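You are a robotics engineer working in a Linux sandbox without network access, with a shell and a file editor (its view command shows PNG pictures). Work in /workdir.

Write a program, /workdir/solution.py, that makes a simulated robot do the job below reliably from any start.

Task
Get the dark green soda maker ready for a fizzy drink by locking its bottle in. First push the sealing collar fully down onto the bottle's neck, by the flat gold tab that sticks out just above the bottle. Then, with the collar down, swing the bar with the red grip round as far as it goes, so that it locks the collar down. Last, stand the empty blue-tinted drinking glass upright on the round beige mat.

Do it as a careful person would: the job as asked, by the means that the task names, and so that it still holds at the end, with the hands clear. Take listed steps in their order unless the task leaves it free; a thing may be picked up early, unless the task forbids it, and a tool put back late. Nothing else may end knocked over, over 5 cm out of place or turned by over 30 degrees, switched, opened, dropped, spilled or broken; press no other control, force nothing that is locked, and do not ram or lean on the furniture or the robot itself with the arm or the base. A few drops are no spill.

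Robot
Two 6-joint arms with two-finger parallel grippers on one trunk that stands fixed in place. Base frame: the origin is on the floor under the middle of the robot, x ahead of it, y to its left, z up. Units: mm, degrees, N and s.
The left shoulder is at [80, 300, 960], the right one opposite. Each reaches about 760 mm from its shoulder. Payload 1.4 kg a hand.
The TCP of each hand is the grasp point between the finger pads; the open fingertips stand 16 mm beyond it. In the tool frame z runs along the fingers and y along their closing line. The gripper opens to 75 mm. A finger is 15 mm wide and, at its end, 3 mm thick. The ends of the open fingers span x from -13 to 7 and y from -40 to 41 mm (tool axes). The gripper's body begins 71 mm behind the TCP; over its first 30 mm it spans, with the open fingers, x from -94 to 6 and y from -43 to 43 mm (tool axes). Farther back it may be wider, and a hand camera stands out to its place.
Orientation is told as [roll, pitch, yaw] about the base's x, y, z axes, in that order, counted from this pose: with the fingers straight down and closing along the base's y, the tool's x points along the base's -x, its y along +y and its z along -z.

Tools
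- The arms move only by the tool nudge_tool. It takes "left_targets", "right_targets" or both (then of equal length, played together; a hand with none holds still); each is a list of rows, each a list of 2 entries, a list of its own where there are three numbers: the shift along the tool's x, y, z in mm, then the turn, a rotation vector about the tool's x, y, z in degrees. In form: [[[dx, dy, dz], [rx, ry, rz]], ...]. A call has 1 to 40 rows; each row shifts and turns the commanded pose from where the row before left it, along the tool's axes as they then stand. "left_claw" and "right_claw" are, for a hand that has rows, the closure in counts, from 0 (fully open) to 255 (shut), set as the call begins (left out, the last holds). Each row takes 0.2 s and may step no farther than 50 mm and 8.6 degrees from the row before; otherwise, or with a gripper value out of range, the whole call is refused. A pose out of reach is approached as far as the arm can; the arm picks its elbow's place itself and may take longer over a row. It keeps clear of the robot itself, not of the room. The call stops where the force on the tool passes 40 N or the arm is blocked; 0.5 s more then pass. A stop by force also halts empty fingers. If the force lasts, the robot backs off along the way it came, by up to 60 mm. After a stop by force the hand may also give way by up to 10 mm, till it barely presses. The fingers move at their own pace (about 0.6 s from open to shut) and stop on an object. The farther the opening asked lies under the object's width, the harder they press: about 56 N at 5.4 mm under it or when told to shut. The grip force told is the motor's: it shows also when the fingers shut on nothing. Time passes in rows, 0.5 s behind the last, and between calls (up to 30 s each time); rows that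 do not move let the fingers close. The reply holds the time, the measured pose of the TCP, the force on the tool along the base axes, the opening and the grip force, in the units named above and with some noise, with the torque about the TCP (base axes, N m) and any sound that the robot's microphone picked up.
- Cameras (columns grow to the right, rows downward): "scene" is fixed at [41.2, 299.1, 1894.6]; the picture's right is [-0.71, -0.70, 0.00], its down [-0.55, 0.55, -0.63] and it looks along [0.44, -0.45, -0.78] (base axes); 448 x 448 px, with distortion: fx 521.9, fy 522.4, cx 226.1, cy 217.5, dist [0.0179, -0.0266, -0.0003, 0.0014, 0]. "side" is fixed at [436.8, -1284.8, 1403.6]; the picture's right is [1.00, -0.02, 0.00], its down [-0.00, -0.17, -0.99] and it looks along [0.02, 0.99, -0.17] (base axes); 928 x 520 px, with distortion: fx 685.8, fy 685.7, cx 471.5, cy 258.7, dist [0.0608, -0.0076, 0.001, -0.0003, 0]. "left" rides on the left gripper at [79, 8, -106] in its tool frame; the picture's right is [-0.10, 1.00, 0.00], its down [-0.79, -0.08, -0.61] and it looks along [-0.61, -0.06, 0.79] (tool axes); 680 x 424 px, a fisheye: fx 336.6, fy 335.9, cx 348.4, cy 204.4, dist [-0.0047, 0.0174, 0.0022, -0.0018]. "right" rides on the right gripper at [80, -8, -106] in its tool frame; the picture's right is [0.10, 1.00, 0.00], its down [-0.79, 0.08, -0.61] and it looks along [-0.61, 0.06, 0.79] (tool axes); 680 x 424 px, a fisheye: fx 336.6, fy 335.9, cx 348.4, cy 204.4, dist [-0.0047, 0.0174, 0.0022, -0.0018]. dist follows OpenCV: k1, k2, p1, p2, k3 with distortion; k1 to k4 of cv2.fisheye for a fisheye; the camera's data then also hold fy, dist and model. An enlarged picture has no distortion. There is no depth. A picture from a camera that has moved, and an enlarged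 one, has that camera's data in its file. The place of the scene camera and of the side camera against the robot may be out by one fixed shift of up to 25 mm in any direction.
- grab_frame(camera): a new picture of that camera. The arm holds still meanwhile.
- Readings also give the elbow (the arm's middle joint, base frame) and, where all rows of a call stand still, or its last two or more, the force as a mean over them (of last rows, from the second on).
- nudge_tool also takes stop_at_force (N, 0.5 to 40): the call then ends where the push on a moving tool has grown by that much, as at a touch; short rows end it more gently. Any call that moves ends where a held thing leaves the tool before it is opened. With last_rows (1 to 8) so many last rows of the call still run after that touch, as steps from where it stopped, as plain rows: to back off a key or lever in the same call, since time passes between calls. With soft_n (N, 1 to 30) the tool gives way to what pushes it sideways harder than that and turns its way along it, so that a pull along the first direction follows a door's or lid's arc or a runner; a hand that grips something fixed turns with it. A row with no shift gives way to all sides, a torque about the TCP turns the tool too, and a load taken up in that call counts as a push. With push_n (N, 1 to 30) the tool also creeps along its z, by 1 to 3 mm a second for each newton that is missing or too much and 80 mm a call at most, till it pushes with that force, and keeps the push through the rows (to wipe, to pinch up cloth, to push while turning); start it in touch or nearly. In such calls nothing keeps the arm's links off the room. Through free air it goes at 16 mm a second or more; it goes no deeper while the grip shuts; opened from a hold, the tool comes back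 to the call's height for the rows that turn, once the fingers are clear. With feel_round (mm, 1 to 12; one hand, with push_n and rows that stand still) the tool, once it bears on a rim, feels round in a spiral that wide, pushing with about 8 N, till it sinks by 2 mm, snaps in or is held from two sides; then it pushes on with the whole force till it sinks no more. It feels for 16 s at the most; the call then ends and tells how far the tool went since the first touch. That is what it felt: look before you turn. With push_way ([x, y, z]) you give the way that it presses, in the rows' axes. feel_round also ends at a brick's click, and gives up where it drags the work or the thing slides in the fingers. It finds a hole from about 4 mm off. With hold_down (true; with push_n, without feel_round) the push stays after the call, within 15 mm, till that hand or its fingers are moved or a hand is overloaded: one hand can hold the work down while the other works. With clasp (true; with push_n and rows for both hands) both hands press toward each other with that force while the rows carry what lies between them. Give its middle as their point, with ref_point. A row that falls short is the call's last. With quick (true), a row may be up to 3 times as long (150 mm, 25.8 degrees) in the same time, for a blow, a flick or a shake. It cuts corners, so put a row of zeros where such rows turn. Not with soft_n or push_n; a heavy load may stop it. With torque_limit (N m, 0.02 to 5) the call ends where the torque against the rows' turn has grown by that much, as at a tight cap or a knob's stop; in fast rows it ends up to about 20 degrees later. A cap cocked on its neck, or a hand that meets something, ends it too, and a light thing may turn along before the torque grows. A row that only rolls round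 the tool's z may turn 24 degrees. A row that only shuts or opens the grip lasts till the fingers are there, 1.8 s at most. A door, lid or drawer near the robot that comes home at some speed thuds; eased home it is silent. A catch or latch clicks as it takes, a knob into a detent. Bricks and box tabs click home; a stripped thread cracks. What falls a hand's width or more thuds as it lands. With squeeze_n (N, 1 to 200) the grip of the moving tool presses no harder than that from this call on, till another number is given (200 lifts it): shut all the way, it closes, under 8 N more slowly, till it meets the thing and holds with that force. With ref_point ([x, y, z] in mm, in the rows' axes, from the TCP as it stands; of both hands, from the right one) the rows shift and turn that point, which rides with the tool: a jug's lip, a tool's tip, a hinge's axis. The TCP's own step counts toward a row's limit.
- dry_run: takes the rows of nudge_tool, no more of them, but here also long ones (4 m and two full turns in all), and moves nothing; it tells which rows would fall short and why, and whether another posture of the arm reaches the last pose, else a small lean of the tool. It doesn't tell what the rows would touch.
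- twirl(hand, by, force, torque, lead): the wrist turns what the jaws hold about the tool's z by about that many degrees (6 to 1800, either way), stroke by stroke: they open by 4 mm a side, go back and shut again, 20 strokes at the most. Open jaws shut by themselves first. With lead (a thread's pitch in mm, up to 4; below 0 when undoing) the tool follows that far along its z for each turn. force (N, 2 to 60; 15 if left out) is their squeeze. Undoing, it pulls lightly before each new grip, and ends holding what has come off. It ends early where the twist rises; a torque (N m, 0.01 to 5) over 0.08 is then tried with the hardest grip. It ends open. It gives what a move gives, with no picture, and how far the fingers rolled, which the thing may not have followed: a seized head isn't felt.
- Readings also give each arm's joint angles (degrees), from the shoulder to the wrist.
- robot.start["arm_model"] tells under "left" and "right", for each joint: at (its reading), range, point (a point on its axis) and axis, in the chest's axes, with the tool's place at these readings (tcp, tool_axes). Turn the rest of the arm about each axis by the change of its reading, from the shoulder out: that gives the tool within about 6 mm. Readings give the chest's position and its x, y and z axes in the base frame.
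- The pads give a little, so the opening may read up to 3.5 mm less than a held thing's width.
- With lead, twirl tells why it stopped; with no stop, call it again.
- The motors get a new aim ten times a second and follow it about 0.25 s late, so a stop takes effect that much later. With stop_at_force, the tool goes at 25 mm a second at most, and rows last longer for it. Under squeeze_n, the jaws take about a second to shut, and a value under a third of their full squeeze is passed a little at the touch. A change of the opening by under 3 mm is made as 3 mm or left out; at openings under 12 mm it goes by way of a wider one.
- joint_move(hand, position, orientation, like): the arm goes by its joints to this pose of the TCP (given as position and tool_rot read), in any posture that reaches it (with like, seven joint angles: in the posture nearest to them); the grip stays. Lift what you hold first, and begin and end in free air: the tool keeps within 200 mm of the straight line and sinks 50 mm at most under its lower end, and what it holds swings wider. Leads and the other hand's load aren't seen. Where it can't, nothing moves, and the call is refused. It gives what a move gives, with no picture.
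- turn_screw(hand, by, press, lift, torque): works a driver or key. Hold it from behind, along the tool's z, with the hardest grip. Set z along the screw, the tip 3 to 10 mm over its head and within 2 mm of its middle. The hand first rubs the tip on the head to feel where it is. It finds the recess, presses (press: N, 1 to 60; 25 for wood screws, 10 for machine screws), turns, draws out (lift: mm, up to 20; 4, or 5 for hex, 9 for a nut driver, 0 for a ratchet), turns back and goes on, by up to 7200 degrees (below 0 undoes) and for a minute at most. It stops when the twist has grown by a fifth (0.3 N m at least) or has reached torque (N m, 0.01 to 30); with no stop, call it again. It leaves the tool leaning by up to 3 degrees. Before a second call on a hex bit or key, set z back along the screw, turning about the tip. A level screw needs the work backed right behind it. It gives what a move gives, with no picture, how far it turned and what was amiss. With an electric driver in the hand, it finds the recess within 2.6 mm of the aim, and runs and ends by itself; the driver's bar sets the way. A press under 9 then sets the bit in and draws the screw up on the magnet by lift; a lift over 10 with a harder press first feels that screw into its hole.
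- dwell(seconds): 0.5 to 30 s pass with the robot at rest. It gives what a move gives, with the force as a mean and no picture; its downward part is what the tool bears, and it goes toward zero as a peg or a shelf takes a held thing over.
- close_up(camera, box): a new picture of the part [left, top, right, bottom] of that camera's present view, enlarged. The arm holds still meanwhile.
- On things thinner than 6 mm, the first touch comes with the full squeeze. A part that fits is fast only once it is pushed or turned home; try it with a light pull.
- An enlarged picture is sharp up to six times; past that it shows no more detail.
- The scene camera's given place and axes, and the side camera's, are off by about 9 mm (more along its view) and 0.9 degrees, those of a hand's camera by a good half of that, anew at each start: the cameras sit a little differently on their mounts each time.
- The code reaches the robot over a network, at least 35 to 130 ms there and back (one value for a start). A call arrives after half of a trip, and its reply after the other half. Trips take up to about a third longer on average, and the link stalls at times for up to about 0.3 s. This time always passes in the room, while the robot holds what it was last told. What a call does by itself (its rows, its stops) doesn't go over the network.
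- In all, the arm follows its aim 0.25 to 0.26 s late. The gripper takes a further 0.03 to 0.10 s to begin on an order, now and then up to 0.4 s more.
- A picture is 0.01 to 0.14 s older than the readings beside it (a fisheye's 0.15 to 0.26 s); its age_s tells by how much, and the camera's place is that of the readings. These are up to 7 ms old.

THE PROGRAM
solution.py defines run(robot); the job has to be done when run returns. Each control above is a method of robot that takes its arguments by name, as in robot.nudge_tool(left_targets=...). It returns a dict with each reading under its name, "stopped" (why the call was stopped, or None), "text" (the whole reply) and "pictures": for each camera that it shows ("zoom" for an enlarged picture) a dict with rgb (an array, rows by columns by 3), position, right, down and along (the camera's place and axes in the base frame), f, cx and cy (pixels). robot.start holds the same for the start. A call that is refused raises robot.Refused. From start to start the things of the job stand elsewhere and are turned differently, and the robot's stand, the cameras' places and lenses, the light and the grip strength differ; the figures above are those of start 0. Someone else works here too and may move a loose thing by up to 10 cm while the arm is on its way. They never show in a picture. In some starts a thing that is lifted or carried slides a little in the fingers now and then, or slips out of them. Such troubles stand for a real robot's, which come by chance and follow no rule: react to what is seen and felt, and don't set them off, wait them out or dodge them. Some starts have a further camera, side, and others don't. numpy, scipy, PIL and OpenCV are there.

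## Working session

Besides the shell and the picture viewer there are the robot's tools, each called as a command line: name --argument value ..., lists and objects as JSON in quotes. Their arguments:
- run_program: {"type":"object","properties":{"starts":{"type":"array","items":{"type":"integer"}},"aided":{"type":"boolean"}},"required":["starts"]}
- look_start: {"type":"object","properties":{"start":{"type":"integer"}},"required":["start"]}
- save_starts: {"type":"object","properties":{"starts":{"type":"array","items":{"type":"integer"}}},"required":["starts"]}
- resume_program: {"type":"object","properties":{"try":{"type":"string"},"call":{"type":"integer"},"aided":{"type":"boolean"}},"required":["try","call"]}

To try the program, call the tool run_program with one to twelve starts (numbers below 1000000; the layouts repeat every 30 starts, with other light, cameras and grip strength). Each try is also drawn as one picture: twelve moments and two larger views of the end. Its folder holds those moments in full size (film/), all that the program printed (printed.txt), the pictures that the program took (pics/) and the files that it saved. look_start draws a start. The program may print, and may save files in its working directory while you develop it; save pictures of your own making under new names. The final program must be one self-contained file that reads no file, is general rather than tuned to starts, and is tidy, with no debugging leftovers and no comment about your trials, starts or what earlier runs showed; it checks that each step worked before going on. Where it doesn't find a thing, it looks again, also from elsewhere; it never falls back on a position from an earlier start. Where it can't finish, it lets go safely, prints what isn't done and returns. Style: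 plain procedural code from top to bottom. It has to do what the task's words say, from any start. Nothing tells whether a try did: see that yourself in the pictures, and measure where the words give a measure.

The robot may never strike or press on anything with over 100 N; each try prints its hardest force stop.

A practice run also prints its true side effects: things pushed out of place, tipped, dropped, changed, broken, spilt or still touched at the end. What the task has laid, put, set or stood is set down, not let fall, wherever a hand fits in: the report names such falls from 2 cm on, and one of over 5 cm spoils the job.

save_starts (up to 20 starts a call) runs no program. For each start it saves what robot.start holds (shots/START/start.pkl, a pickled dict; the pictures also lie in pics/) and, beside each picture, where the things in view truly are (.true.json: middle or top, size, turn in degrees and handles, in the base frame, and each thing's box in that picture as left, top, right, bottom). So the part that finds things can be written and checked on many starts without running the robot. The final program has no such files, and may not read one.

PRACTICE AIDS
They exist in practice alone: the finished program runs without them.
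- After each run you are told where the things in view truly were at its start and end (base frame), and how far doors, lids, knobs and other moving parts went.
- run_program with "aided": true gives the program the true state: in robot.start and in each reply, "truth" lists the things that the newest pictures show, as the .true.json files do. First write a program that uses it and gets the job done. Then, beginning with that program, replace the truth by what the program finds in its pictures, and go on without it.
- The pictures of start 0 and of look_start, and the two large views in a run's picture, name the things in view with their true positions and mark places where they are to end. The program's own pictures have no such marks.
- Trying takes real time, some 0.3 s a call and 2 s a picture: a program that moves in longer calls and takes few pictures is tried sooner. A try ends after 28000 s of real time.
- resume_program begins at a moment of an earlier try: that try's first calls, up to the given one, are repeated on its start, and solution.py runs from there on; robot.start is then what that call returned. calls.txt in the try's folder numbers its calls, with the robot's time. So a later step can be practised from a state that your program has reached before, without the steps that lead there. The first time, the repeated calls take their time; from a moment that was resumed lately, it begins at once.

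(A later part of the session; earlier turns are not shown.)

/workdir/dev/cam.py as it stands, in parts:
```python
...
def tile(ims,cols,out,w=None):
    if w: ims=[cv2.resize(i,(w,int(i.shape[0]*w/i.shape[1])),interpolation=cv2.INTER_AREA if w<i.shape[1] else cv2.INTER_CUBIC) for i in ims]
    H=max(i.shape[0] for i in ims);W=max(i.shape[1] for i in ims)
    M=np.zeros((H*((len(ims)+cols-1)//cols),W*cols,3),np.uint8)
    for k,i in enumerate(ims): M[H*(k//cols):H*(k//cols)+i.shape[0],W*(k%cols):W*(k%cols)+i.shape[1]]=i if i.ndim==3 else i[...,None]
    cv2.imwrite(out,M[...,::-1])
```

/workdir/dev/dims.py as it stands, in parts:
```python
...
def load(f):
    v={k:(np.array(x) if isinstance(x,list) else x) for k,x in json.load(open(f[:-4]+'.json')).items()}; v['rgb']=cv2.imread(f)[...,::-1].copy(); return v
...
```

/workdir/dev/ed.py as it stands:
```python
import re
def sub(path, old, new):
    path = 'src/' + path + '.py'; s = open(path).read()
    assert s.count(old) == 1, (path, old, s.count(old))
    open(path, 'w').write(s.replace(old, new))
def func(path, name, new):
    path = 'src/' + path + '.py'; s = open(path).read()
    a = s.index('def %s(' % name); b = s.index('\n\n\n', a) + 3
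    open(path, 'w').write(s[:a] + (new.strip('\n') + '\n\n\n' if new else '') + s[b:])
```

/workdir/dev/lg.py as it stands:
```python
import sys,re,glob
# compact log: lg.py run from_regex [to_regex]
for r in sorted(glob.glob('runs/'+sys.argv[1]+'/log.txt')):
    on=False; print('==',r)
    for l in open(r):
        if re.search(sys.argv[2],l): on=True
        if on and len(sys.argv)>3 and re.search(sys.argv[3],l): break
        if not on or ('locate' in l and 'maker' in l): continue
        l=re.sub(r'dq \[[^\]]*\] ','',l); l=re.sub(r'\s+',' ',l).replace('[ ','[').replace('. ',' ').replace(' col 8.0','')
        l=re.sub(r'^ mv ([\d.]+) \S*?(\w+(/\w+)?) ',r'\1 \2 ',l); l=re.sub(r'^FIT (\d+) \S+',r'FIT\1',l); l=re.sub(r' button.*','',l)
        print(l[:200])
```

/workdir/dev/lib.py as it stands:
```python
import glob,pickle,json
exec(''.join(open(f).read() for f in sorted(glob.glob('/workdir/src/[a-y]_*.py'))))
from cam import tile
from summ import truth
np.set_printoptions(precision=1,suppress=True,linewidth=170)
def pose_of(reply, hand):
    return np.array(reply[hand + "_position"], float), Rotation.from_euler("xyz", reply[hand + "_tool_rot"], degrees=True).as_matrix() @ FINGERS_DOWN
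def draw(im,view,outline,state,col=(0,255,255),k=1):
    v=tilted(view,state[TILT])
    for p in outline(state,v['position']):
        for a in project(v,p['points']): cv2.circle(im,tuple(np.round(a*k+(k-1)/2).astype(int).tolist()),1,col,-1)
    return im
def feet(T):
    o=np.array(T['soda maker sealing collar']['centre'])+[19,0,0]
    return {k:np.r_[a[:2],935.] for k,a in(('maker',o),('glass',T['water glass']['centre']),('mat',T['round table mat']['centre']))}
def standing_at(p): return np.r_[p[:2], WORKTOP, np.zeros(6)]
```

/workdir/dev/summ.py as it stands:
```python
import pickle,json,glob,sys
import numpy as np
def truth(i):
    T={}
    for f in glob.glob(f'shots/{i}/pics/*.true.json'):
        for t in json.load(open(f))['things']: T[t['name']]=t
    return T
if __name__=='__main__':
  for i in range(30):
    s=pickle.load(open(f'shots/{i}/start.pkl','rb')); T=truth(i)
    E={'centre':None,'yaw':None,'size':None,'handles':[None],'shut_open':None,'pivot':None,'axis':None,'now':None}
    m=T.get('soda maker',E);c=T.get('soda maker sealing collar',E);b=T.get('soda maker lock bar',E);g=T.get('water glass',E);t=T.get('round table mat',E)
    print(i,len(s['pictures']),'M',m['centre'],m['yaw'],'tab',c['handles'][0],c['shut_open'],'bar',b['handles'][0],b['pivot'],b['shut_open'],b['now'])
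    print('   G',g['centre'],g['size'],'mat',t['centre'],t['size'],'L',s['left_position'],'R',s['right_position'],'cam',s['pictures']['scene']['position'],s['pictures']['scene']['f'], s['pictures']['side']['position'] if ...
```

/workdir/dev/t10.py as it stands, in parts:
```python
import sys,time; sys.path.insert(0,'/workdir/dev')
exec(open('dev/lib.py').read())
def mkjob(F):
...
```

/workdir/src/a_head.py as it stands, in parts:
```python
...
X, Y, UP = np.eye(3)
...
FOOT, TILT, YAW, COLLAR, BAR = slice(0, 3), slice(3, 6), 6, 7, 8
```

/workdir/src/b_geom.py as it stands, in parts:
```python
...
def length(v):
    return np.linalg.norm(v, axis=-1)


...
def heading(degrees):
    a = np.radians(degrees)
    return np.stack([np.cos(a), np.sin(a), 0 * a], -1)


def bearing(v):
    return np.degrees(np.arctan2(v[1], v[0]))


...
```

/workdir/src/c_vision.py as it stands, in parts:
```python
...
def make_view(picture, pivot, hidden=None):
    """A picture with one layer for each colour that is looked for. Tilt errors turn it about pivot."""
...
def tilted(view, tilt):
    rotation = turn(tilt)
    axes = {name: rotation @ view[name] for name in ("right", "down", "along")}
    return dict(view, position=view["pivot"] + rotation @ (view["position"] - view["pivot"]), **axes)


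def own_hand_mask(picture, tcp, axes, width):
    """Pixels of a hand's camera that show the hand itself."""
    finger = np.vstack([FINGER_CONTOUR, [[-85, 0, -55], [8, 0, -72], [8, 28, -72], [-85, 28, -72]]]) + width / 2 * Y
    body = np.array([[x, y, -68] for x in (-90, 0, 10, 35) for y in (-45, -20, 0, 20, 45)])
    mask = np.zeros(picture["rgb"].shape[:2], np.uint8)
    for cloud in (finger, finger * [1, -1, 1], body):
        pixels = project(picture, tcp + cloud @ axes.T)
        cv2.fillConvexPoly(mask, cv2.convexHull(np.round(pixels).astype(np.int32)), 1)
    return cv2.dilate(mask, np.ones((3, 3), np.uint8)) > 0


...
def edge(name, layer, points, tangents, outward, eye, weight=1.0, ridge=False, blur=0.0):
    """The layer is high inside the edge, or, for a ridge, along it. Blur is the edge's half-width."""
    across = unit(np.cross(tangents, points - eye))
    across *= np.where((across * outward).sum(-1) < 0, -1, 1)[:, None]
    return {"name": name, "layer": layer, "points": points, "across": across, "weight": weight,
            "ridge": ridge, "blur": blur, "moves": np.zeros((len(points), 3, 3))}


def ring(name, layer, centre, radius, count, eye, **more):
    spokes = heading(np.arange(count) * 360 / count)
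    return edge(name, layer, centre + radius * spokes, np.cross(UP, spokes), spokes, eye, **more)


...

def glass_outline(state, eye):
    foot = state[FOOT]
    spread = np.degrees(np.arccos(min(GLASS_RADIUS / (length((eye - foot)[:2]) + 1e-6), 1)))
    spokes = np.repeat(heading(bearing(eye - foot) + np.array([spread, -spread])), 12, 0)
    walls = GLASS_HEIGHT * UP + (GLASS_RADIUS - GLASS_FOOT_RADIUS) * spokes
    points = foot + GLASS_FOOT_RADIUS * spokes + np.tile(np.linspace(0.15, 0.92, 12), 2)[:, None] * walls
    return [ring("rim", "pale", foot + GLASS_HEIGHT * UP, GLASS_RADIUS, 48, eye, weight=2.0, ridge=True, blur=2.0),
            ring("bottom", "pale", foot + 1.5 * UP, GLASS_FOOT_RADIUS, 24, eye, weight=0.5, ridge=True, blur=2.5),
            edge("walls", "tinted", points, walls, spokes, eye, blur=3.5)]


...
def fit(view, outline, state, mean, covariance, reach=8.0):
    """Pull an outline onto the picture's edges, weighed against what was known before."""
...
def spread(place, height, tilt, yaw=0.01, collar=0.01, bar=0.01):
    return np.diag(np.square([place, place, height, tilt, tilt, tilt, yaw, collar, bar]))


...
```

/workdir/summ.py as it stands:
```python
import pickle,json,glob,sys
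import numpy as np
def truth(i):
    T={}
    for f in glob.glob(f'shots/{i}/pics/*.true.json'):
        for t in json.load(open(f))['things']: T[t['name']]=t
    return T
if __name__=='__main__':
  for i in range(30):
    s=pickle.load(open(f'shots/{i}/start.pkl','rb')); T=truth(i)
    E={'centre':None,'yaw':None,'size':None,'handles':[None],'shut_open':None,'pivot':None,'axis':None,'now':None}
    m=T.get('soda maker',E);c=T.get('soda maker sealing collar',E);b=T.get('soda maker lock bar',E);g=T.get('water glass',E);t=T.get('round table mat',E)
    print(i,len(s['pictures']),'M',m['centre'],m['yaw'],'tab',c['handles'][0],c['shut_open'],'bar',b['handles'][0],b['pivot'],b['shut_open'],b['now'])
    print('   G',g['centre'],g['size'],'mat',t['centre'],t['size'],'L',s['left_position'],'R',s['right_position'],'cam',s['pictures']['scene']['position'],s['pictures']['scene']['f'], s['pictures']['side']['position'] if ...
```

run_program --starts '[2,25,7,11]' --aided true

```text
start 2: the program ran to its end; ended at 234 s after 186 calls; force stops 0; side effects: none; picture: runs/016_start2/film.png
truly, at the start (base frame, mm): soda maker sealing collar middle [611.0, 200.0, 1187.0], slid to 0.3 (shut 0.0, open 8.0); soda maker lock bar middle [624.0, 141.0, 1194.0], turned to 0.0 degrees (shut 0.0, open 40.0); water glass middle [504.0, 315.0, 988.0], turned 48.0 degrees; round table mat middle [505.0, -28.0, 937.0], turned 97.0 degrees; back ring switch middle [472.0, 435.0, 944.0], turned to -8.0 degrees (shut -8.0, open 8.0); back ring plus button middle [473.0, 467.0, 941.0], slid to -0.0 (shut 0.0, open 2.0); soda bottle middle [630.0, 200.0, 1062.0], turned -90.0 degrees; back ring minus button middle [473.0, 527.0, 941.0], slid to -0.0 (shut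 0.0, open 2.0); soda maker middle [673.0, 200.0, 1092.0], turned -90.0 degrees; soda maker gas button middle [640.0, 200.0, 1253.0], slid to -0.0 (shut 0.0, open 2.0); front ring plus button middle [473.0, 617.0, 941.0], slid to -0.0 (shut 0.0, open 2.0)
truly, at the end (base frame, mm): soda maker sealing collar middle [611.0, 199.0, 1179.0], slid to 8.0 (shut 0.0, open 8.0); soda maker lock bar middle [611.0, 177.0, 1194.0], turned to 40.0 degrees (shut 0.0, open 40.0); water glass middle [501.0, -28.0, 992.0], turned 6.0 degrees; round table mat middle [505.0, -28.0, 937.0], turned 97.0 degrees; back ring switch middle [472.0, 435.0, 944.0], turned to -8.0 degrees (shut -8.0, open 8.0); back ring plus button middle [473.0, 467.0, 941.0], slid to -0.0 (shut 0.0, open 2.0); back ring minus button middle [473.0, 527.0, 941.0], slid to -0.0 (shut 0.0, open 2.0); soda bottle middle [630.0, 199.0, 1062.0], turned -90.0 degrees; front ring plus button middle [473.0, 617.0, 941.0], slid to -0.0 (shut 0.0, open 2.0); soda maker gas button middle [640.0, 199.0, 1254.0], slid to -0.0 (shut 0.0, open 2.0); soda maker middle [673.0, 199.0, 1092.0], turned -90.0 degrees
truly, parts that move: soda maker sealing collar slides from 0 (shut) to 8 (open) mm: 0.3 at the start, 0.3 to 8 on the way, 8 at the end; soda maker lock bar turns from 0 (shut) to 40 (open) degrees: 0 at the start, 0 to 40 on the way, 40 at the end; back ring switch turns from -8 (shut) to 8 (open) degrees: -8 at the start, -8 to -8 on the way, -8 at the end; back ring plus button slides from 0 (shut) to 2 (open) mm: -0 at the start, -0 to -0 on the way, -0 at the end; back ring minus button slides from 0 (shut) to 2 (open) mm: -0 at the start, -0 to -0 on the way, -0 at the end; soda maker gas button slides from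 0 (shut) to 2 (open) mm: -0 at the start, -0 to -0 on the way, -0 at the end; front ring plus button slides from 0 (shut) to 2 (open) mm: -0 at the start, -0 to -0 on the way, -0 at the end; front ring minus button slides from 0 (shut) to 2 (open) mm: -0 at the start, -0 to -0 on the way, -0 at the end
The bottle is locked in and the glass stands on the mat.

start 25: the program ran to its end; ended at 116 s after 78 calls; force stops 0; side effects: none; picture: runs/016_start25/film.png
truly, at the start (base frame, mm): soda maker sealing collar middle [661.0, -150.0, 1187.0], slid to 0.3 (shut 0.0, open 8.0); soda maker lock bar middle [674.0, -209.0, 1194.0], turned to 0.0 degrees (shut 0.0, open 40.0); water glass middle [766.0, 27.0, 988.0], turned 34.0 degrees; round table mat middle [575.0, -357.0, 937.0], turned -59.0 degrees; front ring plus button middle [523.0, 267.0, 941.0], slid to -0.0 (shut 0.0, open 2.0); back ring minus button middle [523.0, 177.0, 941.0], slid to -0.0 (shut 0.0, open 2.0); front ring minus button middle [523.0, 327.0, 941.0], slid to -0.0 (shut 0.0, open 2.0); front ring switch middle [522.0, 359.0, 944.0], turned to -8.0 degrees (shut -8.0, open 8.0); back ring plus button middle [523.0, 117.0, 941.0], slid to -0.0 (shut 0.0, open 2.0); back ring switch middle [522.0, 85.0, 944.0], turned to -8.0 degrees (shut -8.0, open 8.0); cutlery drawer middle [583.0, 190.0, 756.0], slid to 0.0 (shut 0.0, open 377.0); soda bottle middle [680.0, -150.0, 1062.0], turned -90.0 degrees; pan cupboard door middle [438.0, -330.0, 493.0], turned to 0.0 degrees (shut 0.0, open 90.0); tea towel drawer middle [599.0, 190.0, 560.0], slid to 0.0 (shut 0.0, open 377.0)
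truly, at the end (base frame, mm): soda maker sealing collar middle [661.0, -151.0, 1179.0], slid to 8.0 (shut 0.0, open 8.0); soda maker lock bar middle [661.0, -173.0, 1194.0], turned to 40.0 degrees (shut 0.0, open 40.0); water glass middle [747.0, -43.0, 988.0], turned 33.0 degrees; round table mat middle [575.0, -357.0, 937.0], turned -59.0 degrees; front ring switch middle [522.0, 359.0, 944.0], turned to -8.0 degrees (shut -8.0, open 8.0); front ring minus button middle [523.0, 327.0, 941.0], slid to -0.0 (shut 0.0, open 2.0); front ring plus button middle [523.0, 267.0, 941.0], slid to -0.0 (shut 0.0, open 2.0); back ring minus button middle [523.0, 177.0, 941.0], slid to -0.0 (shut 0.0, open 2.0); back ring plus button middle [523.0, 117.0, 941.0], slid to -0.0 (shut 0.0, open 2.0); back ring switch middle [522.0, 85.0, 944.0], turned to -8.0 degrees (shut -8.0, open 8.0)
truly, parts that move: soda maker sealing collar slides from 0 (shut) to 8 (open) mm: 0.3 at the start, 0.3 to 8 on the way, 8 at the end; soda maker lock bar turns from 0 (shut) to 40 (open) degrees: 0 at the start, 0 to 40 on the way, 40 at the end; front ring plus button slides from 0 (shut) to 2 (open) mm: -0 at the start, -0 to -0 on the way, -0 at the end; back ring minus button slides from 0 (shut) to 2 (open) mm: -0 at the start, -0 to -0 on the way, -0 at the end; front ring minus button slides from 0 (shut) to 2 (open) mm: -0 at the start, -0 to -0 on the way, -0 at the end; front ring switch turns from -8 (shut) to 8 (open) degrees: -8 at the start, -8 to -8 on the way, -8 at the end; back ring plus button slides from 0 (shut) to 2 (open) mm: -0 at the start, -0 to -0 on the way, -0 at the end; back ring switch turns from -8 (shut) to 8 (open) degrees: -8 at the start, -8 to -8 on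 the way, -8 at the end
Not done: stand the glass on the mat (no hand can get at the glass).

start 7: the program ran to its end; ended at 191 s after 141 calls; force stops 0; side effects: none; picture: runs/016_start7/film.png
truly, at the start (base frame, mm): soda maker sealing collar middle [661.0, -150.0, 1187.0], slid to 0.3 (shut 0.0, open 8.0); soda maker lock bar middle [674.0, -209.0, 1194.0], turned to 0.0 degrees (shut 0.0, open 40.0); water glass middle [712.0, 23.0, 988.0], turned -150.0 degrees; round table mat middle [578.0, -335.0, 937.0], turned -58.0 degrees; front ring minus button middle [523.0, 327.0, 941.0], slid to -0.0 (shut 0.0, open 2.0); front ring plus button middle [523.0, 267.0, 941.0], slid to -0.0 (shut 0.0, open 2.0); front ring switch middle [522.0, 359.0, 944.0], turned to -8.0 degrees (shut -8.0, open 8.0); back ring minus button middle [523.0, 177.0, 941.0], slid to -0.0 (shut 0.0, open 2.0); back ring plus button middle [523.0, 117.0, 941.0], slid to -0.0 (shut 0.0, open 2.0); back ring switch middle [522.0, 85.0, 944.0], turned to -8.0 degrees (shut -8.0, open 8.0); cutlery drawer middle [583.0, 190.0, 756.0], slid to 0.0 (shut 0.0, open 377.0); soda bottle middle [680.0, -150.0, 1062.0], turned -90.0 degrees; pan cupboard door middle [438.0, -330.0, 493.0], turned to 0.0 degrees (shut 0.0, open 90.0); tea towel drawer middle [599.0, 190.0, 560.0], slid to 0.0 (shut 0.0, open 377.0)
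truly, at the end (base frame, mm): soda maker sealing collar middle [661.0, -149.0, 1179.0], slid to 8.0 (shut 0.0, open 8.0); soda maker lock bar middle [660.0, -171.0, 1194.0], turned to 40.0 degrees (shut 0.0, open 40.0); water glass middle [583.0, -329.0, 992.0], turned 154.0 degrees; round table mat middle [578.0, -335.0, 937.0], turned -58.0 degrees; front ring switch middle [522.0, 359.0, 944.0], turned to -8.0 degrees (shut -8.0, open 8.0); front ring minus button middle [523.0, 327.0, 941.0], slid to -0.0 (shut 0.0, open 2.0); front ring plus button middle [523.0, 267.0, 941.0], slid to -0.0 (shut 0.0, open 2.0); back ring minus button middle [523.0, 177.0, 941.0], slid to -0.0 (shut 0.0, open 2.0); back ring plus button middle [523.0, 117.0, 941.0], slid to -0.0 (shut 0.0, open 2.0); back ring switch middle [522.0, 85.0, 944.0], turned to -8.0 degrees (shut -8.0, open 8.0); soda bottle middle [680.0, -149.0, 1062.0], turned -90.0 degrees
truly, parts that move: soda maker sealing collar slides from 0 (shut) to 8 (open) mm: 0.3 at the start, 0.3 to 8 on the way, 8 at the end; soda maker lock bar turns from 0 (shut) to 40 (open) degrees: 0 at the start, 0 to 40 on the way, 40 at the end; front ring minus button slides from 0 (shut) to 2 (open) mm: -0 at the start, -0 to -0 on the way, -0 at the end; front ring plus button slides from 0 (shut) to 2 (open) mm: -0 at the start, -0 to -0 on the way, -0 at the end; front ring switch turns from -8 (shut) to 8 (open) degrees: -8 at the start, -8 to -8 on the way, -8 at the end; back ring minus button slides from 0 (shut) to 2 (open) mm: -0 at the start, -0 to -0 on the way, -0 at the end; back ring plus button slides from 0 (shut) to 2 (open) mm: -0 at the start, -0 to -0 on the way, -0 at the end; back ring switch turns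 from -8 (shut) to 8 (open) degrees: -8 at the start, -8 to -8 on the way, -8 at the end
The bottle is locked in and the glass stands on the mat.

start 11: the program ran to its end; ended at 165 s after 118 calls; force stops 0; side effects: none; picture: runs/016_start11/film.png
truly, at the start (base frame, mm): soda maker sealing collar middle [561.0, 150.0, 1187.0], slid to 0.3 (shut 0.0, open 8.0); soda maker lock bar middle [574.0, 91.0, 1194.0], turned to 0.0 degrees (shut 0.0, open 40.0); water glass middle [611.0, 305.0, 988.0], turned -110.0 degrees; round table mat middle [508.0, -27.0, 937.0], turned -82.0 degrees; back ring switch middle [422.0, 385.0, 944.0], turned to -8.0 degrees (shut -8.0, open 8.0); back ring plus button middle [423.0, 417.0, 941.0], slid to -0.0 (shut 0.0, open 2.0); back ring minus button middle [423.0, 477.0, 941.0], slid to -0.0 (shut 0.0, open 2.0); front ring plus button middle [423.0, 567.0, 941.0], slid to -0.0 (shut 0.0, open 2.0); soda bottle middle [580.0, 150.0, 1062.0], turned -90.0 degrees; front ring minus button middle [423.0, 627.0, 941.0], slid to -0.0 (shut 0.0, open 2.0); soda maker middle [623.0, 150.0, 1092.0], turned -90.0 degrees; cutlery drawer middle [483.0, 490.0, 756.0], slid to 0.0 (shut 0.0, open 377.0); front ring switch middle [422.0, 659.0, 944.0], turned to -8.0 degrees (shut -8.0, open 8.0); soda maker gas button middle [590.0, 150.0, 1253.0], slid to -0.0 (shut 0.0, open 2.0)
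truly, at the end (base frame, mm): soda maker sealing collar middle [561.0, 152.0, 1179.0], slid to 8.0 (shut 0.0, open 8.0); soda maker lock bar middle [560.0, 130.0, 1194.0], turned to 40.0 degrees (shut 0.0, open 40.0); water glass middle [501.0, -27.0, 992.0], turned -143.0 degrees; round table mat middle [508.0, -27.0, 937.0], turned -82.0 degrees; back ring switch middle [422.0, 385.0, 944.0], turned to -8.0 degrees (shut -8.0, open 8.0); back ring plus button middle [423.0, 417.0, 941.0], slid to -0.0 (shut 0.0, open 2.0); back ring minus button middle [423.0, 477.0, 941.0], slid to -0.0 (shut 0.0, open 2.0); front ring plus button middle [423.0, 567.0, 941.0], slid to -0.0 (shut 0.0, open 2.0); soda bottle middle [580.0, 151.0, 1062.0], turned -91.0 degrees; soda maker gas button middle [590.0, 151.0, 1254.0], slid to -0.0 (shut 0.0, open 2.0); front ring minus button middle [423.0, 627.0, 941.0], slid to -0.0 (shut 0.0, open 2.0); coffee capsule lid middle [659.0, -200.0, 1161.0], turned to -0.0 degrees (shut 0.0, open 92.0); front ring switch middle [422.0, 659.0, 944.0], turned to -8.0 degrees (shut -8.0, open 8.0); soda maker middle [622.0, 151.0, 1092.0], turned -91.0 degrees
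truly, parts that move: soda maker sealing collar slides from 0 (shut) to 8 (open) mm: 0.3 at the start, 0.3 to 8 on the way, 8 at the end; soda maker lock bar turns from 0 (shut) to 40 (open) degrees: 0 at the start, 0 to 40 on the way, 40 at the end; back ring switch turns from -8 (shut) to 8 (open) degrees: -8 at the start, -8 to -8 on the way, -8 at the end; back ring plus button slides from 0 (shut) to 2 (open) mm: -0 at the start, -0 to -0 on the way, -0 at the end; back ring minus button slides from 0 (shut) to 2 (open) mm: -0 at the start, -0 to -0 on the way, -0 at the end; front ring plus button slides from 0 (shut) to 2 (open) mm: -0 at the start, -0 to -0 on the way, -0 at the end; front ring minus button slides from 0 (shut) to 2 (open) mm: -0 at the start, -0 to -0 on the way, -0 at the end; cutlery drawer slides from 0 (shut) to 377 (open) mm: 0 at the start, 0 to 0 on the way, 0 at the end
The bottle is locked in and the glass stands on the mat.
```

```bash
cd /workdir && sed -i "s/.replace(' col 8.0','')/.replace(' col 8.0','').replace(' 0 0 0 ]',']'); l=re.sub(r' piv \\\\[[^]]*\\\\] G',' G',l)/" dev/lg.py; python3 dev/lg.py '016_start2' 'mat_o' | grep -v -E "take_glass/(slide|travel)|settle|let_go|back_out" | head -100;  python3 dev/lg.py '016_start25' 'mat_o'
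```

```text
== runs/016_start2/log.txt
FIT19 mat_o [488.8 -36.9 936.1 0 0 0] q 1.00 mat 100/100 
FIT21 glass [487.7 309.4 935 -0 -0 -0] q 0.42 rim 41/41 bottom 0/0 walls 0/0 
FIT22 glass [756 193.9 934.9 -0 -0 0] q 0.26 rim 14/100 bottom 12/100 walls 62/100 
FIT24 glass [490 323.4 933.9 0 -0 0] q 0.93 rim 100/100 bottom 100/100 walls 70/100 
96.4 sight_glass/travel l [358.3 319.4 1097.7] F [0 1 2] w 75.0 G [504 315.] t0 z935.0 
FIT25 glass [508.6 311.3 944.1 0.7 4.2 -2.9] q 0.94 rim 100/100 bottom 100/100 walls 75/100 
FIT26 glass [501.5 311.4 950.2 0.7 5.9 -3.2] q 0.67 rim 62/100 bottom 75/100 walls 66/100 
FIT27 glass [500.3 313.5 950.1 0.8 7 -2.9] q 0.55 rim 45/95 bottom 62/100 walls 50/79 
106.2 sight_glass/travel l [370.4 307.7 1095.7] F [-1 0 -3] w 75.0 G [504 315.] t0 z935.0 
FIT28 glass [508.9 311.9 944.7 0.9 4.2 -3.3] q 0.95 rim 100/100 bottom 100/100 walls 79/100 
FIT29 glass [501.7 311 950.1 0.5 6.1 -3.5] q 0.67 rim 66/100 bottom 66/100 walls 66/100 
FIT30 glass [500.5 311.8 950 1.1 7.1 -3.4] q 0.56 rim 50/95 bottom 62/100 walls 45/79 
116.0 sight_glass/travel l [371.7 306.9 1093.6] F [-1 -1 -2] w 75.0 G [504 315.] t0 z935.0 
FIT31 glass [508.8 311.9 944.7 0.9 4.1 -3.6] q 0.95 rim 100/100 bottom 100/100 walls 79/100 
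FIT32 glass [502 310.9 950.2 0.7 6.1 -3.8] q 0.62 rim 58/100 bottom 66/100 walls 66/100 
FIT33 glass [499.7 310.6 950 0.8 7.4 -3.9] q 0.59 rim 50/95 bottom 62/100 walls 58/83 
125.9 sight_glass/travel l [371.4 305.8 1095 ] F [-2 -1 -3] w 75.0 G [504 315.] t0 z935.0 
FIT34 glass [509.1 310.6 944.6 0.8 4.1 -3.8] q 0.95 rim 100/100 bottom 100/100 walls 79/100 
FIT35 glass [502.1 310.6 950.6 0.5 6 -3.9] q 0.64 rim 64/100 bottom 66/100 walls 58/95 
FIT36 glass [500.8 311.5 950.6 0.8 7.3 -3.7] q 0.58 rim 52/95 bottom 62/100 walls 50/79 
136.3 draw_in/travel l [285.5 339.7 1137.3] F [1 -1 -3] w 75.0 G [504 315.] t0 z935.0 
FIT37 maker [616.1 193.7 936.4 0 0 -0 1 5.5 40 ] q 0.92 head 87/100 tab 90/100 grip 100/100
FIT37 maker [664.4 193.7 935.1 0 -0 -0 1 5.5 40 ] q 0.36 head 50/100 tab 37/100 grip 0/100
FIT37 maker [377 245.8 935.8 0 0 0 1.4 5.5 40 ] q 0.31 head 51/92 tab 22/80 grip 0/100
FIT38 maker [616.1 195.3 935.6 -0 0 0 -0.9 5.5 40 ] q 0.90 head 91/100 tab 85/100 grip 83/100
FIT38 maker [506.9 -179.6 930.7 0.1 -0 0 -16.9 5.5 40 ] q 0.40 head 18/100 tab 81/100 grip 0/100
FIT38 maker [550.8 -187.3 934.8 0 -0 -0 -1.6 5.5 40 ] q 0.36 head 7/100 tab 94/100 grip 0/100
FIT39 mat_o [488.8 -36.9 936 0 0 -0] q 1.00 mat 100/100 
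FIT40 glass [487.8 309.6 935 -0 -0 0] q 0.48 rim 47/47 bottom 0/0 walls 0/0 
FIT42 glass [487.7 309.6 935 -0 -0 -0] q 0.48 rim 47/47 bottom 0/0 walls 0/0 
FIT43 glass [756.1 194.2 934.9 0 -0 0] q 0.25 rim 12/100 bottom 8/100 walls 66/100 
FIT44 glass [489.9 322.2 933.9 0 -0 -0] q 0.94 rim 100/100 bottom 100/100 walls 75/100 
140.7 sight_glass/travel l [359 315 1099.3] F [-1 1 -1] w 75.0 G [504 315.] t0 z935.0 
FIT45 glass [508.7 311.6 944.2 0.7 4.3 -2.8] q 0.95 rim 100/100 bottom 100/100 walls 79/100 
FIT46 glass [501.7 312.2 949.8 0.5 6.1 -2.8] q 0.67 rim 62/100 bottom 70/100 walls 70/100 
FIT47 glass [500.1 312.7 950.2 1.1 7 -2.7] q 0.54 rim 47/95 bottom 62/100 walls 45/83 
150.6 sight_glass/travel l [371.3 307.5 1094 ] F [-2 0 -3] w 75.0 G [504 315.] t0 z935.0 
FIT48 glass [508.5 313 944.5 0.8 4.2 -2.9] q 0.94 rim 100/100 bottom 100/100 walls 75/100 
FIT49 glass [505.5 312.7 951.4 1.7 4.1 -3] q 0.67 rim 50/100 bottom 100/100 walls 66/100 
FIT50 glass [504.7 314 951.1 1.6 4.1 -2.8] q 0.74 rim 60/95 bottom 100/100 walls 58/83 
163.4 take_glass/grip l [501.1 313.1 1016 ] F [-4 0 0] w 69.4 G [504 315.] t0 z935.0 
165.4 move_glass/slide l [492.3 312.4 1037.5] F [-3 0 -7] w 69.4 G [495 314.] t1 z955.0 
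FIT51 glass [495 314.3 977.9 1.7 4.9 -2.8] q 0.60 rim 0/0 bottom 87/87 walls 33/50 
FIT51 glass [513.4 318.3 955.8 1 12.8 -2.8] q 0.41 rim 6/75 bottom 54/91 walls 62/70 
169.0 bring_to_goal/carry l [472.1 177.7 1046.5] F [-2 1 -4] w 68.9 G [476 184.] t1 z963.0 
FIT52 glass [475.9 178 981.6 3.7 4.4 -2.8] q 0.58 rim 0/0 bottom 87/87 walls 29/50 
FIT52 glass [498.3 168.3 959.6 8.2 5.5 -2.8] q 0.37 rim 12/81 bottom 37/87 walls 54/62 
170.3 set_down/slide l [472.7 178.4 1047.5] F [-2 0 -5] w 68.9 G [476 184.] t1 z964.0 
172.0 set_down/slide l [466.1 180 1039.4] F [-2 1 -3] w 68.9 G [469 186.] t1 z957.0 
173.2 set_down/slide l [464.6 180.1 1031.8] F [1 -1 0] w 68.9 G [468 187.] t2 z949.0 
174.4 set_down/slide l [464.4 179.2 1024 ] F [0 2 -1] w 68.9 G [468 186.] t2 z942.0 
175.7 set_down/slide l [465.3 179.2 1016.8] F [0 1 0] w 68.9 G [468 186.] t1 z934.0 
177.0 set_down/slide l [469 178 1016.3] F [2 0 3] w 68.9 G [473 184.] t0 z935.0 
184.4 sight_glass/travel l [348.4 213.2 1094.6] F [-1 0 -2] w 75.0 G [473 185.] t0 z935.0 
FIT53 glass [475.3 175.7 945.1 2.2 3.6 -3] q 0.93 rim 100/100 bottom 95/100 walls 75/100 
FIT54 glass [468.8 176.4 951 2.8 5.2 -3.5] q 0.60 rim 47/100 bottom 70/100 walls 75/100 
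191.4 sight_glass/travel l [349.4 212.1 1094.4] F [-3 0 -3] w 75.0 G [473 185.] t0 z935.0 
FIT55 glass [475.4 176.2 944.9 2.2 3.6 -3.1] q 0.92 rim 100/100 bottom 100/100 walls 66/100 
FIT56 glass [472.6 177.2 951.8 3 3.3 -3.2] q 0.71 rim 56/100 bottom 100/100 walls 70/100 
FIT57 glass [472.9 179.4 951.6 3.4 3.2 -2.8] q 0.77 rim 62/93 bottom 100/100 walls 58/79 
203.5 take_glass/grip l [469.3 179.5 1019 ] F [-3 0 0] w 69.2 G [473 185.] t0 z935.0 
205.6 move_glass/slide l [463 180.4 1042.5] F [0 -1 -5] w 69.2 G [466 187.] t0 z957.0 
FIT58 glass [462.1 183.1 977.7 4.3 3.7 -2.8] q 0.60 rim 0/0 bottom 79/79 walls 41/58 
FIT58 glass [477.9 173.7 960.6 6.6 7.6 -2.9] q 0.41 rim 10/72 bottom 41/83 walls 58/66 
208.7 bring_to_goal/carry l [452.8 92.8 1048.7] F [-3 2 -5] w 69.2 G [458 102.] t1 z963.0 
FIT59 glass [454.5 93.1 982 4.8 3 -2.8] q 0.69 rim 0/0 bottom 79/79 walls 58/58 
FIT59 glass [461.9 89.1 960.2 4.3 1.3 -2.8] q 0.29 rim 10/62 bottom 0/58 walls 54/75 
210.2 bring_to_goal/carry l [446.3 54.8 1050 ] F [-4 3 -6] w 69.2 G [452 64.] t1 z964.0 
FIT60 glass [448.1 51.9 983 4 3 -2.8] q 0.58 rim 0/0 bottom 70/79 walls 45/54 
FIT60 glass [470.9 32.1 965.8 4.7 -0.5 -2.8] q 0.31 rim 16/83 bottom 25/87 walls 45/79 
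211.7 bring_to_goal/carry l [441.8 18.2 1050.8] F [-3 3 -4] w 69.2 G [449 28.] t1 z964.0 
FIT61 glass [442.3 17.5 984.9 4.4 2.4 -2.8] q 0.62 rim 0/0 bottom 75/79 walls 50/54 
FIT61 glass [462.9 -3.9 964.3 -0.1 -0.8 -2.8] q 0.32 rim 20/81 bottom 4/70 walls 54/75 
213.0 bring_to_goal/carry l [440.5 0.6 1049.5] F [-3 4 -4] w 69.2 G [448 12.] t1 z962.0 
FIT62 glass [441.4 -0.5 983.1 4.3 1.8 -2.8] q 0.60 rim 0/0 bottom 75/79 walls 45/54 
FIT62 glass [456.8 -15 959.5 11.1 5.6 -2.8] q 0.44 rim 10/72 bottom 41/83 walls 70/75 
214.8 bring_to_goal/check_mat l [440.7 0.1 1062.8] F [-4 3 -5] w 69.2 G [446 12.] t4 z974.0 
FIT63 mat_o [495.4 -38.1 949.2 5.7 3.9 -3.1] q 0.81 mat 40/43 
216.4 bring_to_goal/check_mat l [443.7 -0.7 1045.2] F [5 -3 0] w 69.2 G [450 9.] t0 z958.0 
217.7 bring_to_goal/carry l [468.6 -20 1054.5] F [-4 4 -6] w 69.2 G [476 -10.] t1 z967.0 
FIT64 glass [472.5 -23.5 986.3 4.8 3 -2.8] q 0.60 rim 0/0 bottom 66/79 walls 54/54 
FIT64 glass [487.1 -37.8 963.9 11.4 5.4 -2.8] q 0.41 rim 8/72 bottom 37/83 walls 70/75 
219.6 bring_to_goal/carry l [494 -38 1053.2] F [-4 3 -6] w 69.2 G [501 -29.] t1 z965.0 
FIT65 glass [498.4 -42.2 984.7 4.7 2.6 -2.8] q 0.58 rim 0/0 bottom 70/79 walls 45/54 
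FIT65 glass [512.7 -56 964.6 10.6 4.4 -2.8] q 0.37 rim 8/81 bottom 37/83 walls 62/66 
221.7 set_down/slide l [493.8 -38.4 1028.1] F [3 -1 0] w 69.2 G [501 -28.] t0 z940.0 
223.3 set_down/slide l [493.6 -38 1026.2] F [-6 6 -4] w 69.2 G [501 -28.] t0 z940.0 
232.0 draw_in/travel l [291 339.2 1143.9] F [1 0 2] w 75.0 G [501 -28.] t0 z940.0 
FIT66 maker [615 194.1 937 0 0 -0 0.9 5.5 40 ] q 0.91 head 84/100 tab 90/100 grip 100/100
FIT66 maker [664.6 193.4 935 0 -0 -0 1.3 5.5 40 ] q 0.35 head 47/100 tab 43/100 grip 0/100
FIT66 maker [376.6 244.6 935.4 0 0 0 2.3 5.5 40 ] q 0.31 head 47/90 tab 22/70 grip 0/100
FIT67 maker [616.4 194.7 935.6 -0 0 0 -0.9 5.5 40 ] q 0.92 head 94/100 tab 91/100 grip 79/100
FIT67 maker [506.9 -180.2 930.6 0.1 -0 0 -16.6 5.5 40 ] q 0.40 head 18/100 tab 84/100 grip 0/100
FIT67 maker [546.2 -190.3 935 0 0 -0 -2.6 5.5 40 ] q 0.37 head 5/100 tab 94/100 grip 0/100
FIT68 mat_o [490 -37.1 935.7 0 0 0] q 1.00 mat 83/83 
FIT69 glass [490.6 -39.8 935.3 0 -0 0] q 0.86 rim 100/100 bottom 95/100 walls 50/100 
== runs/016_start25/log.txt
FIT19 mat_o [589 -365.1 937.4 -0 0 -0] q 1.00 mat 93/93 
FIT21 glass [787.6 25.3 935.4 -0 0 0] q 0.85 rim 100/100 bottom 0/0 walls 12/50 
99.2 view_maker/travel l [535.2 -90.4 1218.8] F [-6 6 -5] w 74.9 G [766 27.] t0 z935.0 
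FIT22 maker [665.9 -161.9 967.7 4.1 5.8 -2.2 -1.2 6.7 39.9] q 0.99 head 84/84 tab 96/100 grip 100/100 foot 0/0 
FIT22 maker [666.7 -163.4 969.3 3.7 5.6 -2.4 -1.2 7.3 39.8] q 0.98 head 84/84 tab 96/100 grip 95/100 foot 0/0 
102.1 sight_glass/travel l [632.6 59.8 1104.1] F [-4 1 -1] w 74.9 G [766 27.] t0 z935.0 
FIT23 glass [774.4 14.6 964.2 2.1 7.4 -1.9] q 0.92 rim 85/100 bottom 100/100 walls 95/100 
105.0 take_glass/travel l [688.2 37.5 1083.8] F [2 0 2] w 74.9 G [747 -43.] t0 z935.0 
FIT24 glass [772.8 9.5 963.1 2.5 7 -3.3] q 0.12 rim 16/100 bottom 0/0 walls 0/79 
107.0 back_out/slide l [647.4 44 1074.9] F [6 -2 0] w 74.9 G [747 -43.] t0 z935.0 
109.9 sight_glass/travel l [647.1 54.7 1099.4] F [-7 2 -3] w 74.9 G [747 -43.] t0 z935.0 
FIT25 glass [774.5 -7.1 964.9 4.9 5.9 0.1] q 0.29 rim 50/100 bottom 8/100 walls 8/100 
FIT25 glass [759.9 -58 970.4 0.9 6.1 -1.5] q 0.85 rim 95/100 bottom 100/100 walls 50/100 
114.5 draw_in/travel l [287.2 337.8 1140.6] F [1 0 2] w 74.9 G [747 -43.] t0 z935.0 
115.6 draw_in/travel r [287.9 -339.5 1138.4] F [0 1 -2] w 74.5 G [747 -43.] t0 z935.0 
```

```bash
cd /workdir && cat > dev/show2.py <<'EOF'
import sys; sys.path.insert(0,'/workdir/dev')
from lib import *
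# show2.py cols scale run:id[:fitno]  -- crops round the middle
ims=[]; k=float(sys.argv[2])
for a in sys.argv[3:]:
    p=a.split(':'); L=pickle.load(open(f'runs/{p[0]}/log.pkl','rb')); l=L[int(p[1])]
    v=make_view(l['pic'],l['pivot'],l['hidden']); im=(255*(l['pic']['rgb']/255.)**0.7).astype(np.uint8).copy()
    im[l['hidden'],0]=np.minimum(im[l['hidden'],0].astype(int)+50,255)
    im=cv2.resize(im,None,fx=k,fy=k,interpolation=cv2.INTER_CUBIC)
    f=l['fits'][int(p[2]) if len(p)>2 else 0]; draw(im,v,globals()[f['outline']],f['res']['state'],(255,255,0),k=k)
    ims.append(im[:int(360*k),int(230*k):int(470*k)])
n=int(sys.argv[1]); ims+=[ims[0]*0]*(-len(ims)%n)
cv2.imwrite('pics/m.png',np.vstack([np.hstack(ims[i:i+n]) for i in range(0,len(ims),n)])[...,::-1])
EOF
rm -f pics/m.png; python3 dev/show2.py 3 2 016_start2:27 016_start2:50 016_start2:51
```

```text
(no output)
```

View /workdir/pics/m.png

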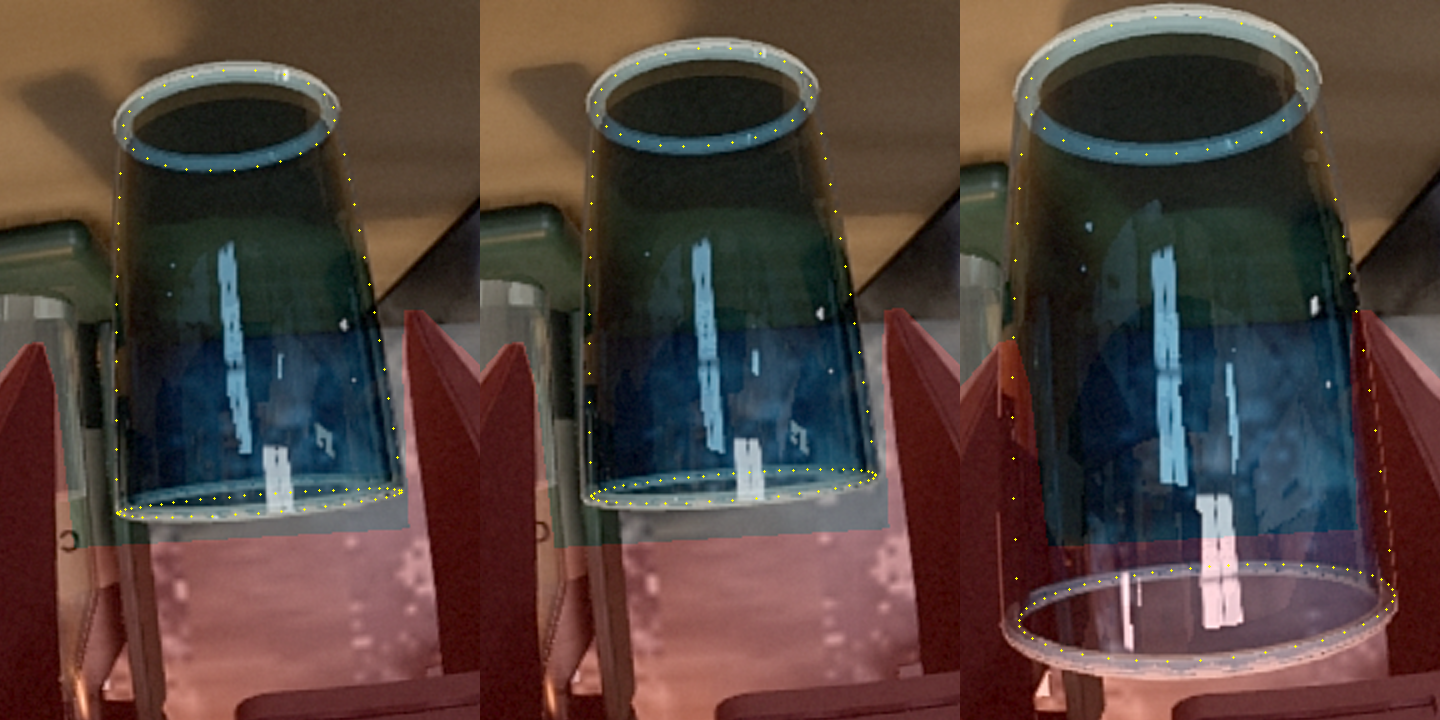

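```bash
cd /workdir && python3 - <<'EOF'
exec(open('dev/ed.py').read())
sub('c_vision','for x in (-90, 0, 10, 35) for y','for x in (-90, 11) for y')
EOF
python3 -c "
import sys; sys.path.insert(0,'dev')
from summ import truth
print({tuple(truth(i)['water glass']['size']) for i in range(30)}, truth(0)['water glass'])"
cat > dev/t16.py <<'EOF'
import sys,time; sys.path.insert(0,'/workdir/dev')
exec(open('dev/lib.py').read())
V=[]
for r in sorted(glob.glob('runs/01[456]_*/log.pkl')):
    L=pickle.load(open(r,'rb')); n=0
    for i,l in enumerate(L):
        fs=[f for f in l['fits'] if f['outline']=='glass_outline' and f['res']['quality']>0.57]
        if not fs or l['pic']['rgb'].shape[1]!=680: continue
        f=fs[0]; h=l['pic']['position'][2]-f['res']['state'][2]
        cam=tilted(dict(l['pic'],pivot=l['pivot']),f['res']['state'][TILT])['position']
        if abs(cam[2]-f['res']['state'][2]-105)<22: continue
        hid=l['hidden'].copy()
        # open up the old body mask between the fingers
        row=hid[262]; c=348
        if not row[c]:
            a=c-np.argmax(row[c::-1]); b=c+np.argmax(row[c:]); hid[262:338,a+6:b-3]=False
        n+=1
        if n<=14: V.append((r,i,make_view(l['pic'],l['pivot'],hid),f))
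print(len(V))
def outline2(P):
    def glass_outline(state, eye):
        foot = state[FOOT]
        sp = np.degrees(np.arccos(min(36 / (length((eye - foot)[:2]) + 1e-6), 1)))
        spokes = np.repeat(heading(bearing(eye - foot) + np.array([sp, -sp])), 12, 0)
        walls = P[1] * UP + (P[4] - P[5]) * spokes
        points = foot + P[5] * spokes + np.tile(np.linspace(0.15, 0.92, 12), 2)[:, None] * walls
        return [ring("rim", "pale", foot + P[1] * UP, P[0], 48, eye, weight=2.0, ridge=True, blur=P[6]),
                ring("bottom", "pale", foot + P[3] * UP, P[2], 24, eye, weight=0.5, ridge=True, blur=P[7]),
                edge("walls", "tinted", points, walls, spokes, eye, blur=P[8])]
    return glass_outline
def ev(P,show=False):
    R=[fit(v,outline2(P),f['res']['state'],f['res']['state'],spread(8,8,2),5) for r,i,v,f in V]
    if show: print(np.percentile([g['quality'] for g in R],[0,10,50])*100,{k:round(np.mean([g['matched'][k] for g in R])/np.mean([g['shown'][k] for g in R]),2) for k in R[0]['shown']})
    return np.mean([g['quality'] for g in R])
P=np.array([35.8,104.5,29.6,1.5,35.8,29.6,2,2.5,3.5]); best=ev(P,True)
for it,s in enumerate((1,0.5)):
    for k,d in ((1,1),(2,0.5),(4,1.5),(5,1.5),(6,0.6),(7,0.6),(8,1)):
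        for sg in (1,-1):
            while True:
                Q=P.copy(); Q[k]+=sg*d*s
                if k>=6 and Q[k]>(3,3.2,4.6)[k-6]: break
                e=ev(Q)
                if e>best+0.001: P,best=Q,e
                else: break
    print(P,best); ev(P,True)
EOF
python3 dev/t16.py
```

```text
{(74.0, 70.0, 105.0)} {'name': 'water glass', 'centre': [557.0, 224.0, 988.0], 'size': [74.0, 70.0, 105.0], 'yaw': 16.0, 'tilt': 0, 'foot_top_z': [935.0, 1040.0], 'box': [264, 305, 333, 371]}
80
[56.2 70.8 91.7] {'rim': np.float64(0.92), 'bottom': np.float64(0.98), 'walls': np.float64(0.79)}
[ 35.8 105.5  30.1   1.5  35.8  29.6   2.    2.5   3.5] 0.8710720678007755
[56.2 70.6 91.2] {'rim': np.float64(0.92), 'bottom': np.float64(0.98), 'walls': np.float64(0.81)}
[ 35.8 105.5  30.1   1.5  35.8  29.6   2.    2.5   3.5] 0.8710720678007755
[56.2 70.6 91.2] {'rim': np.float64(0.92), 'bottom': np.float64(0.98), 'walls': np.float64(0.81)}
```

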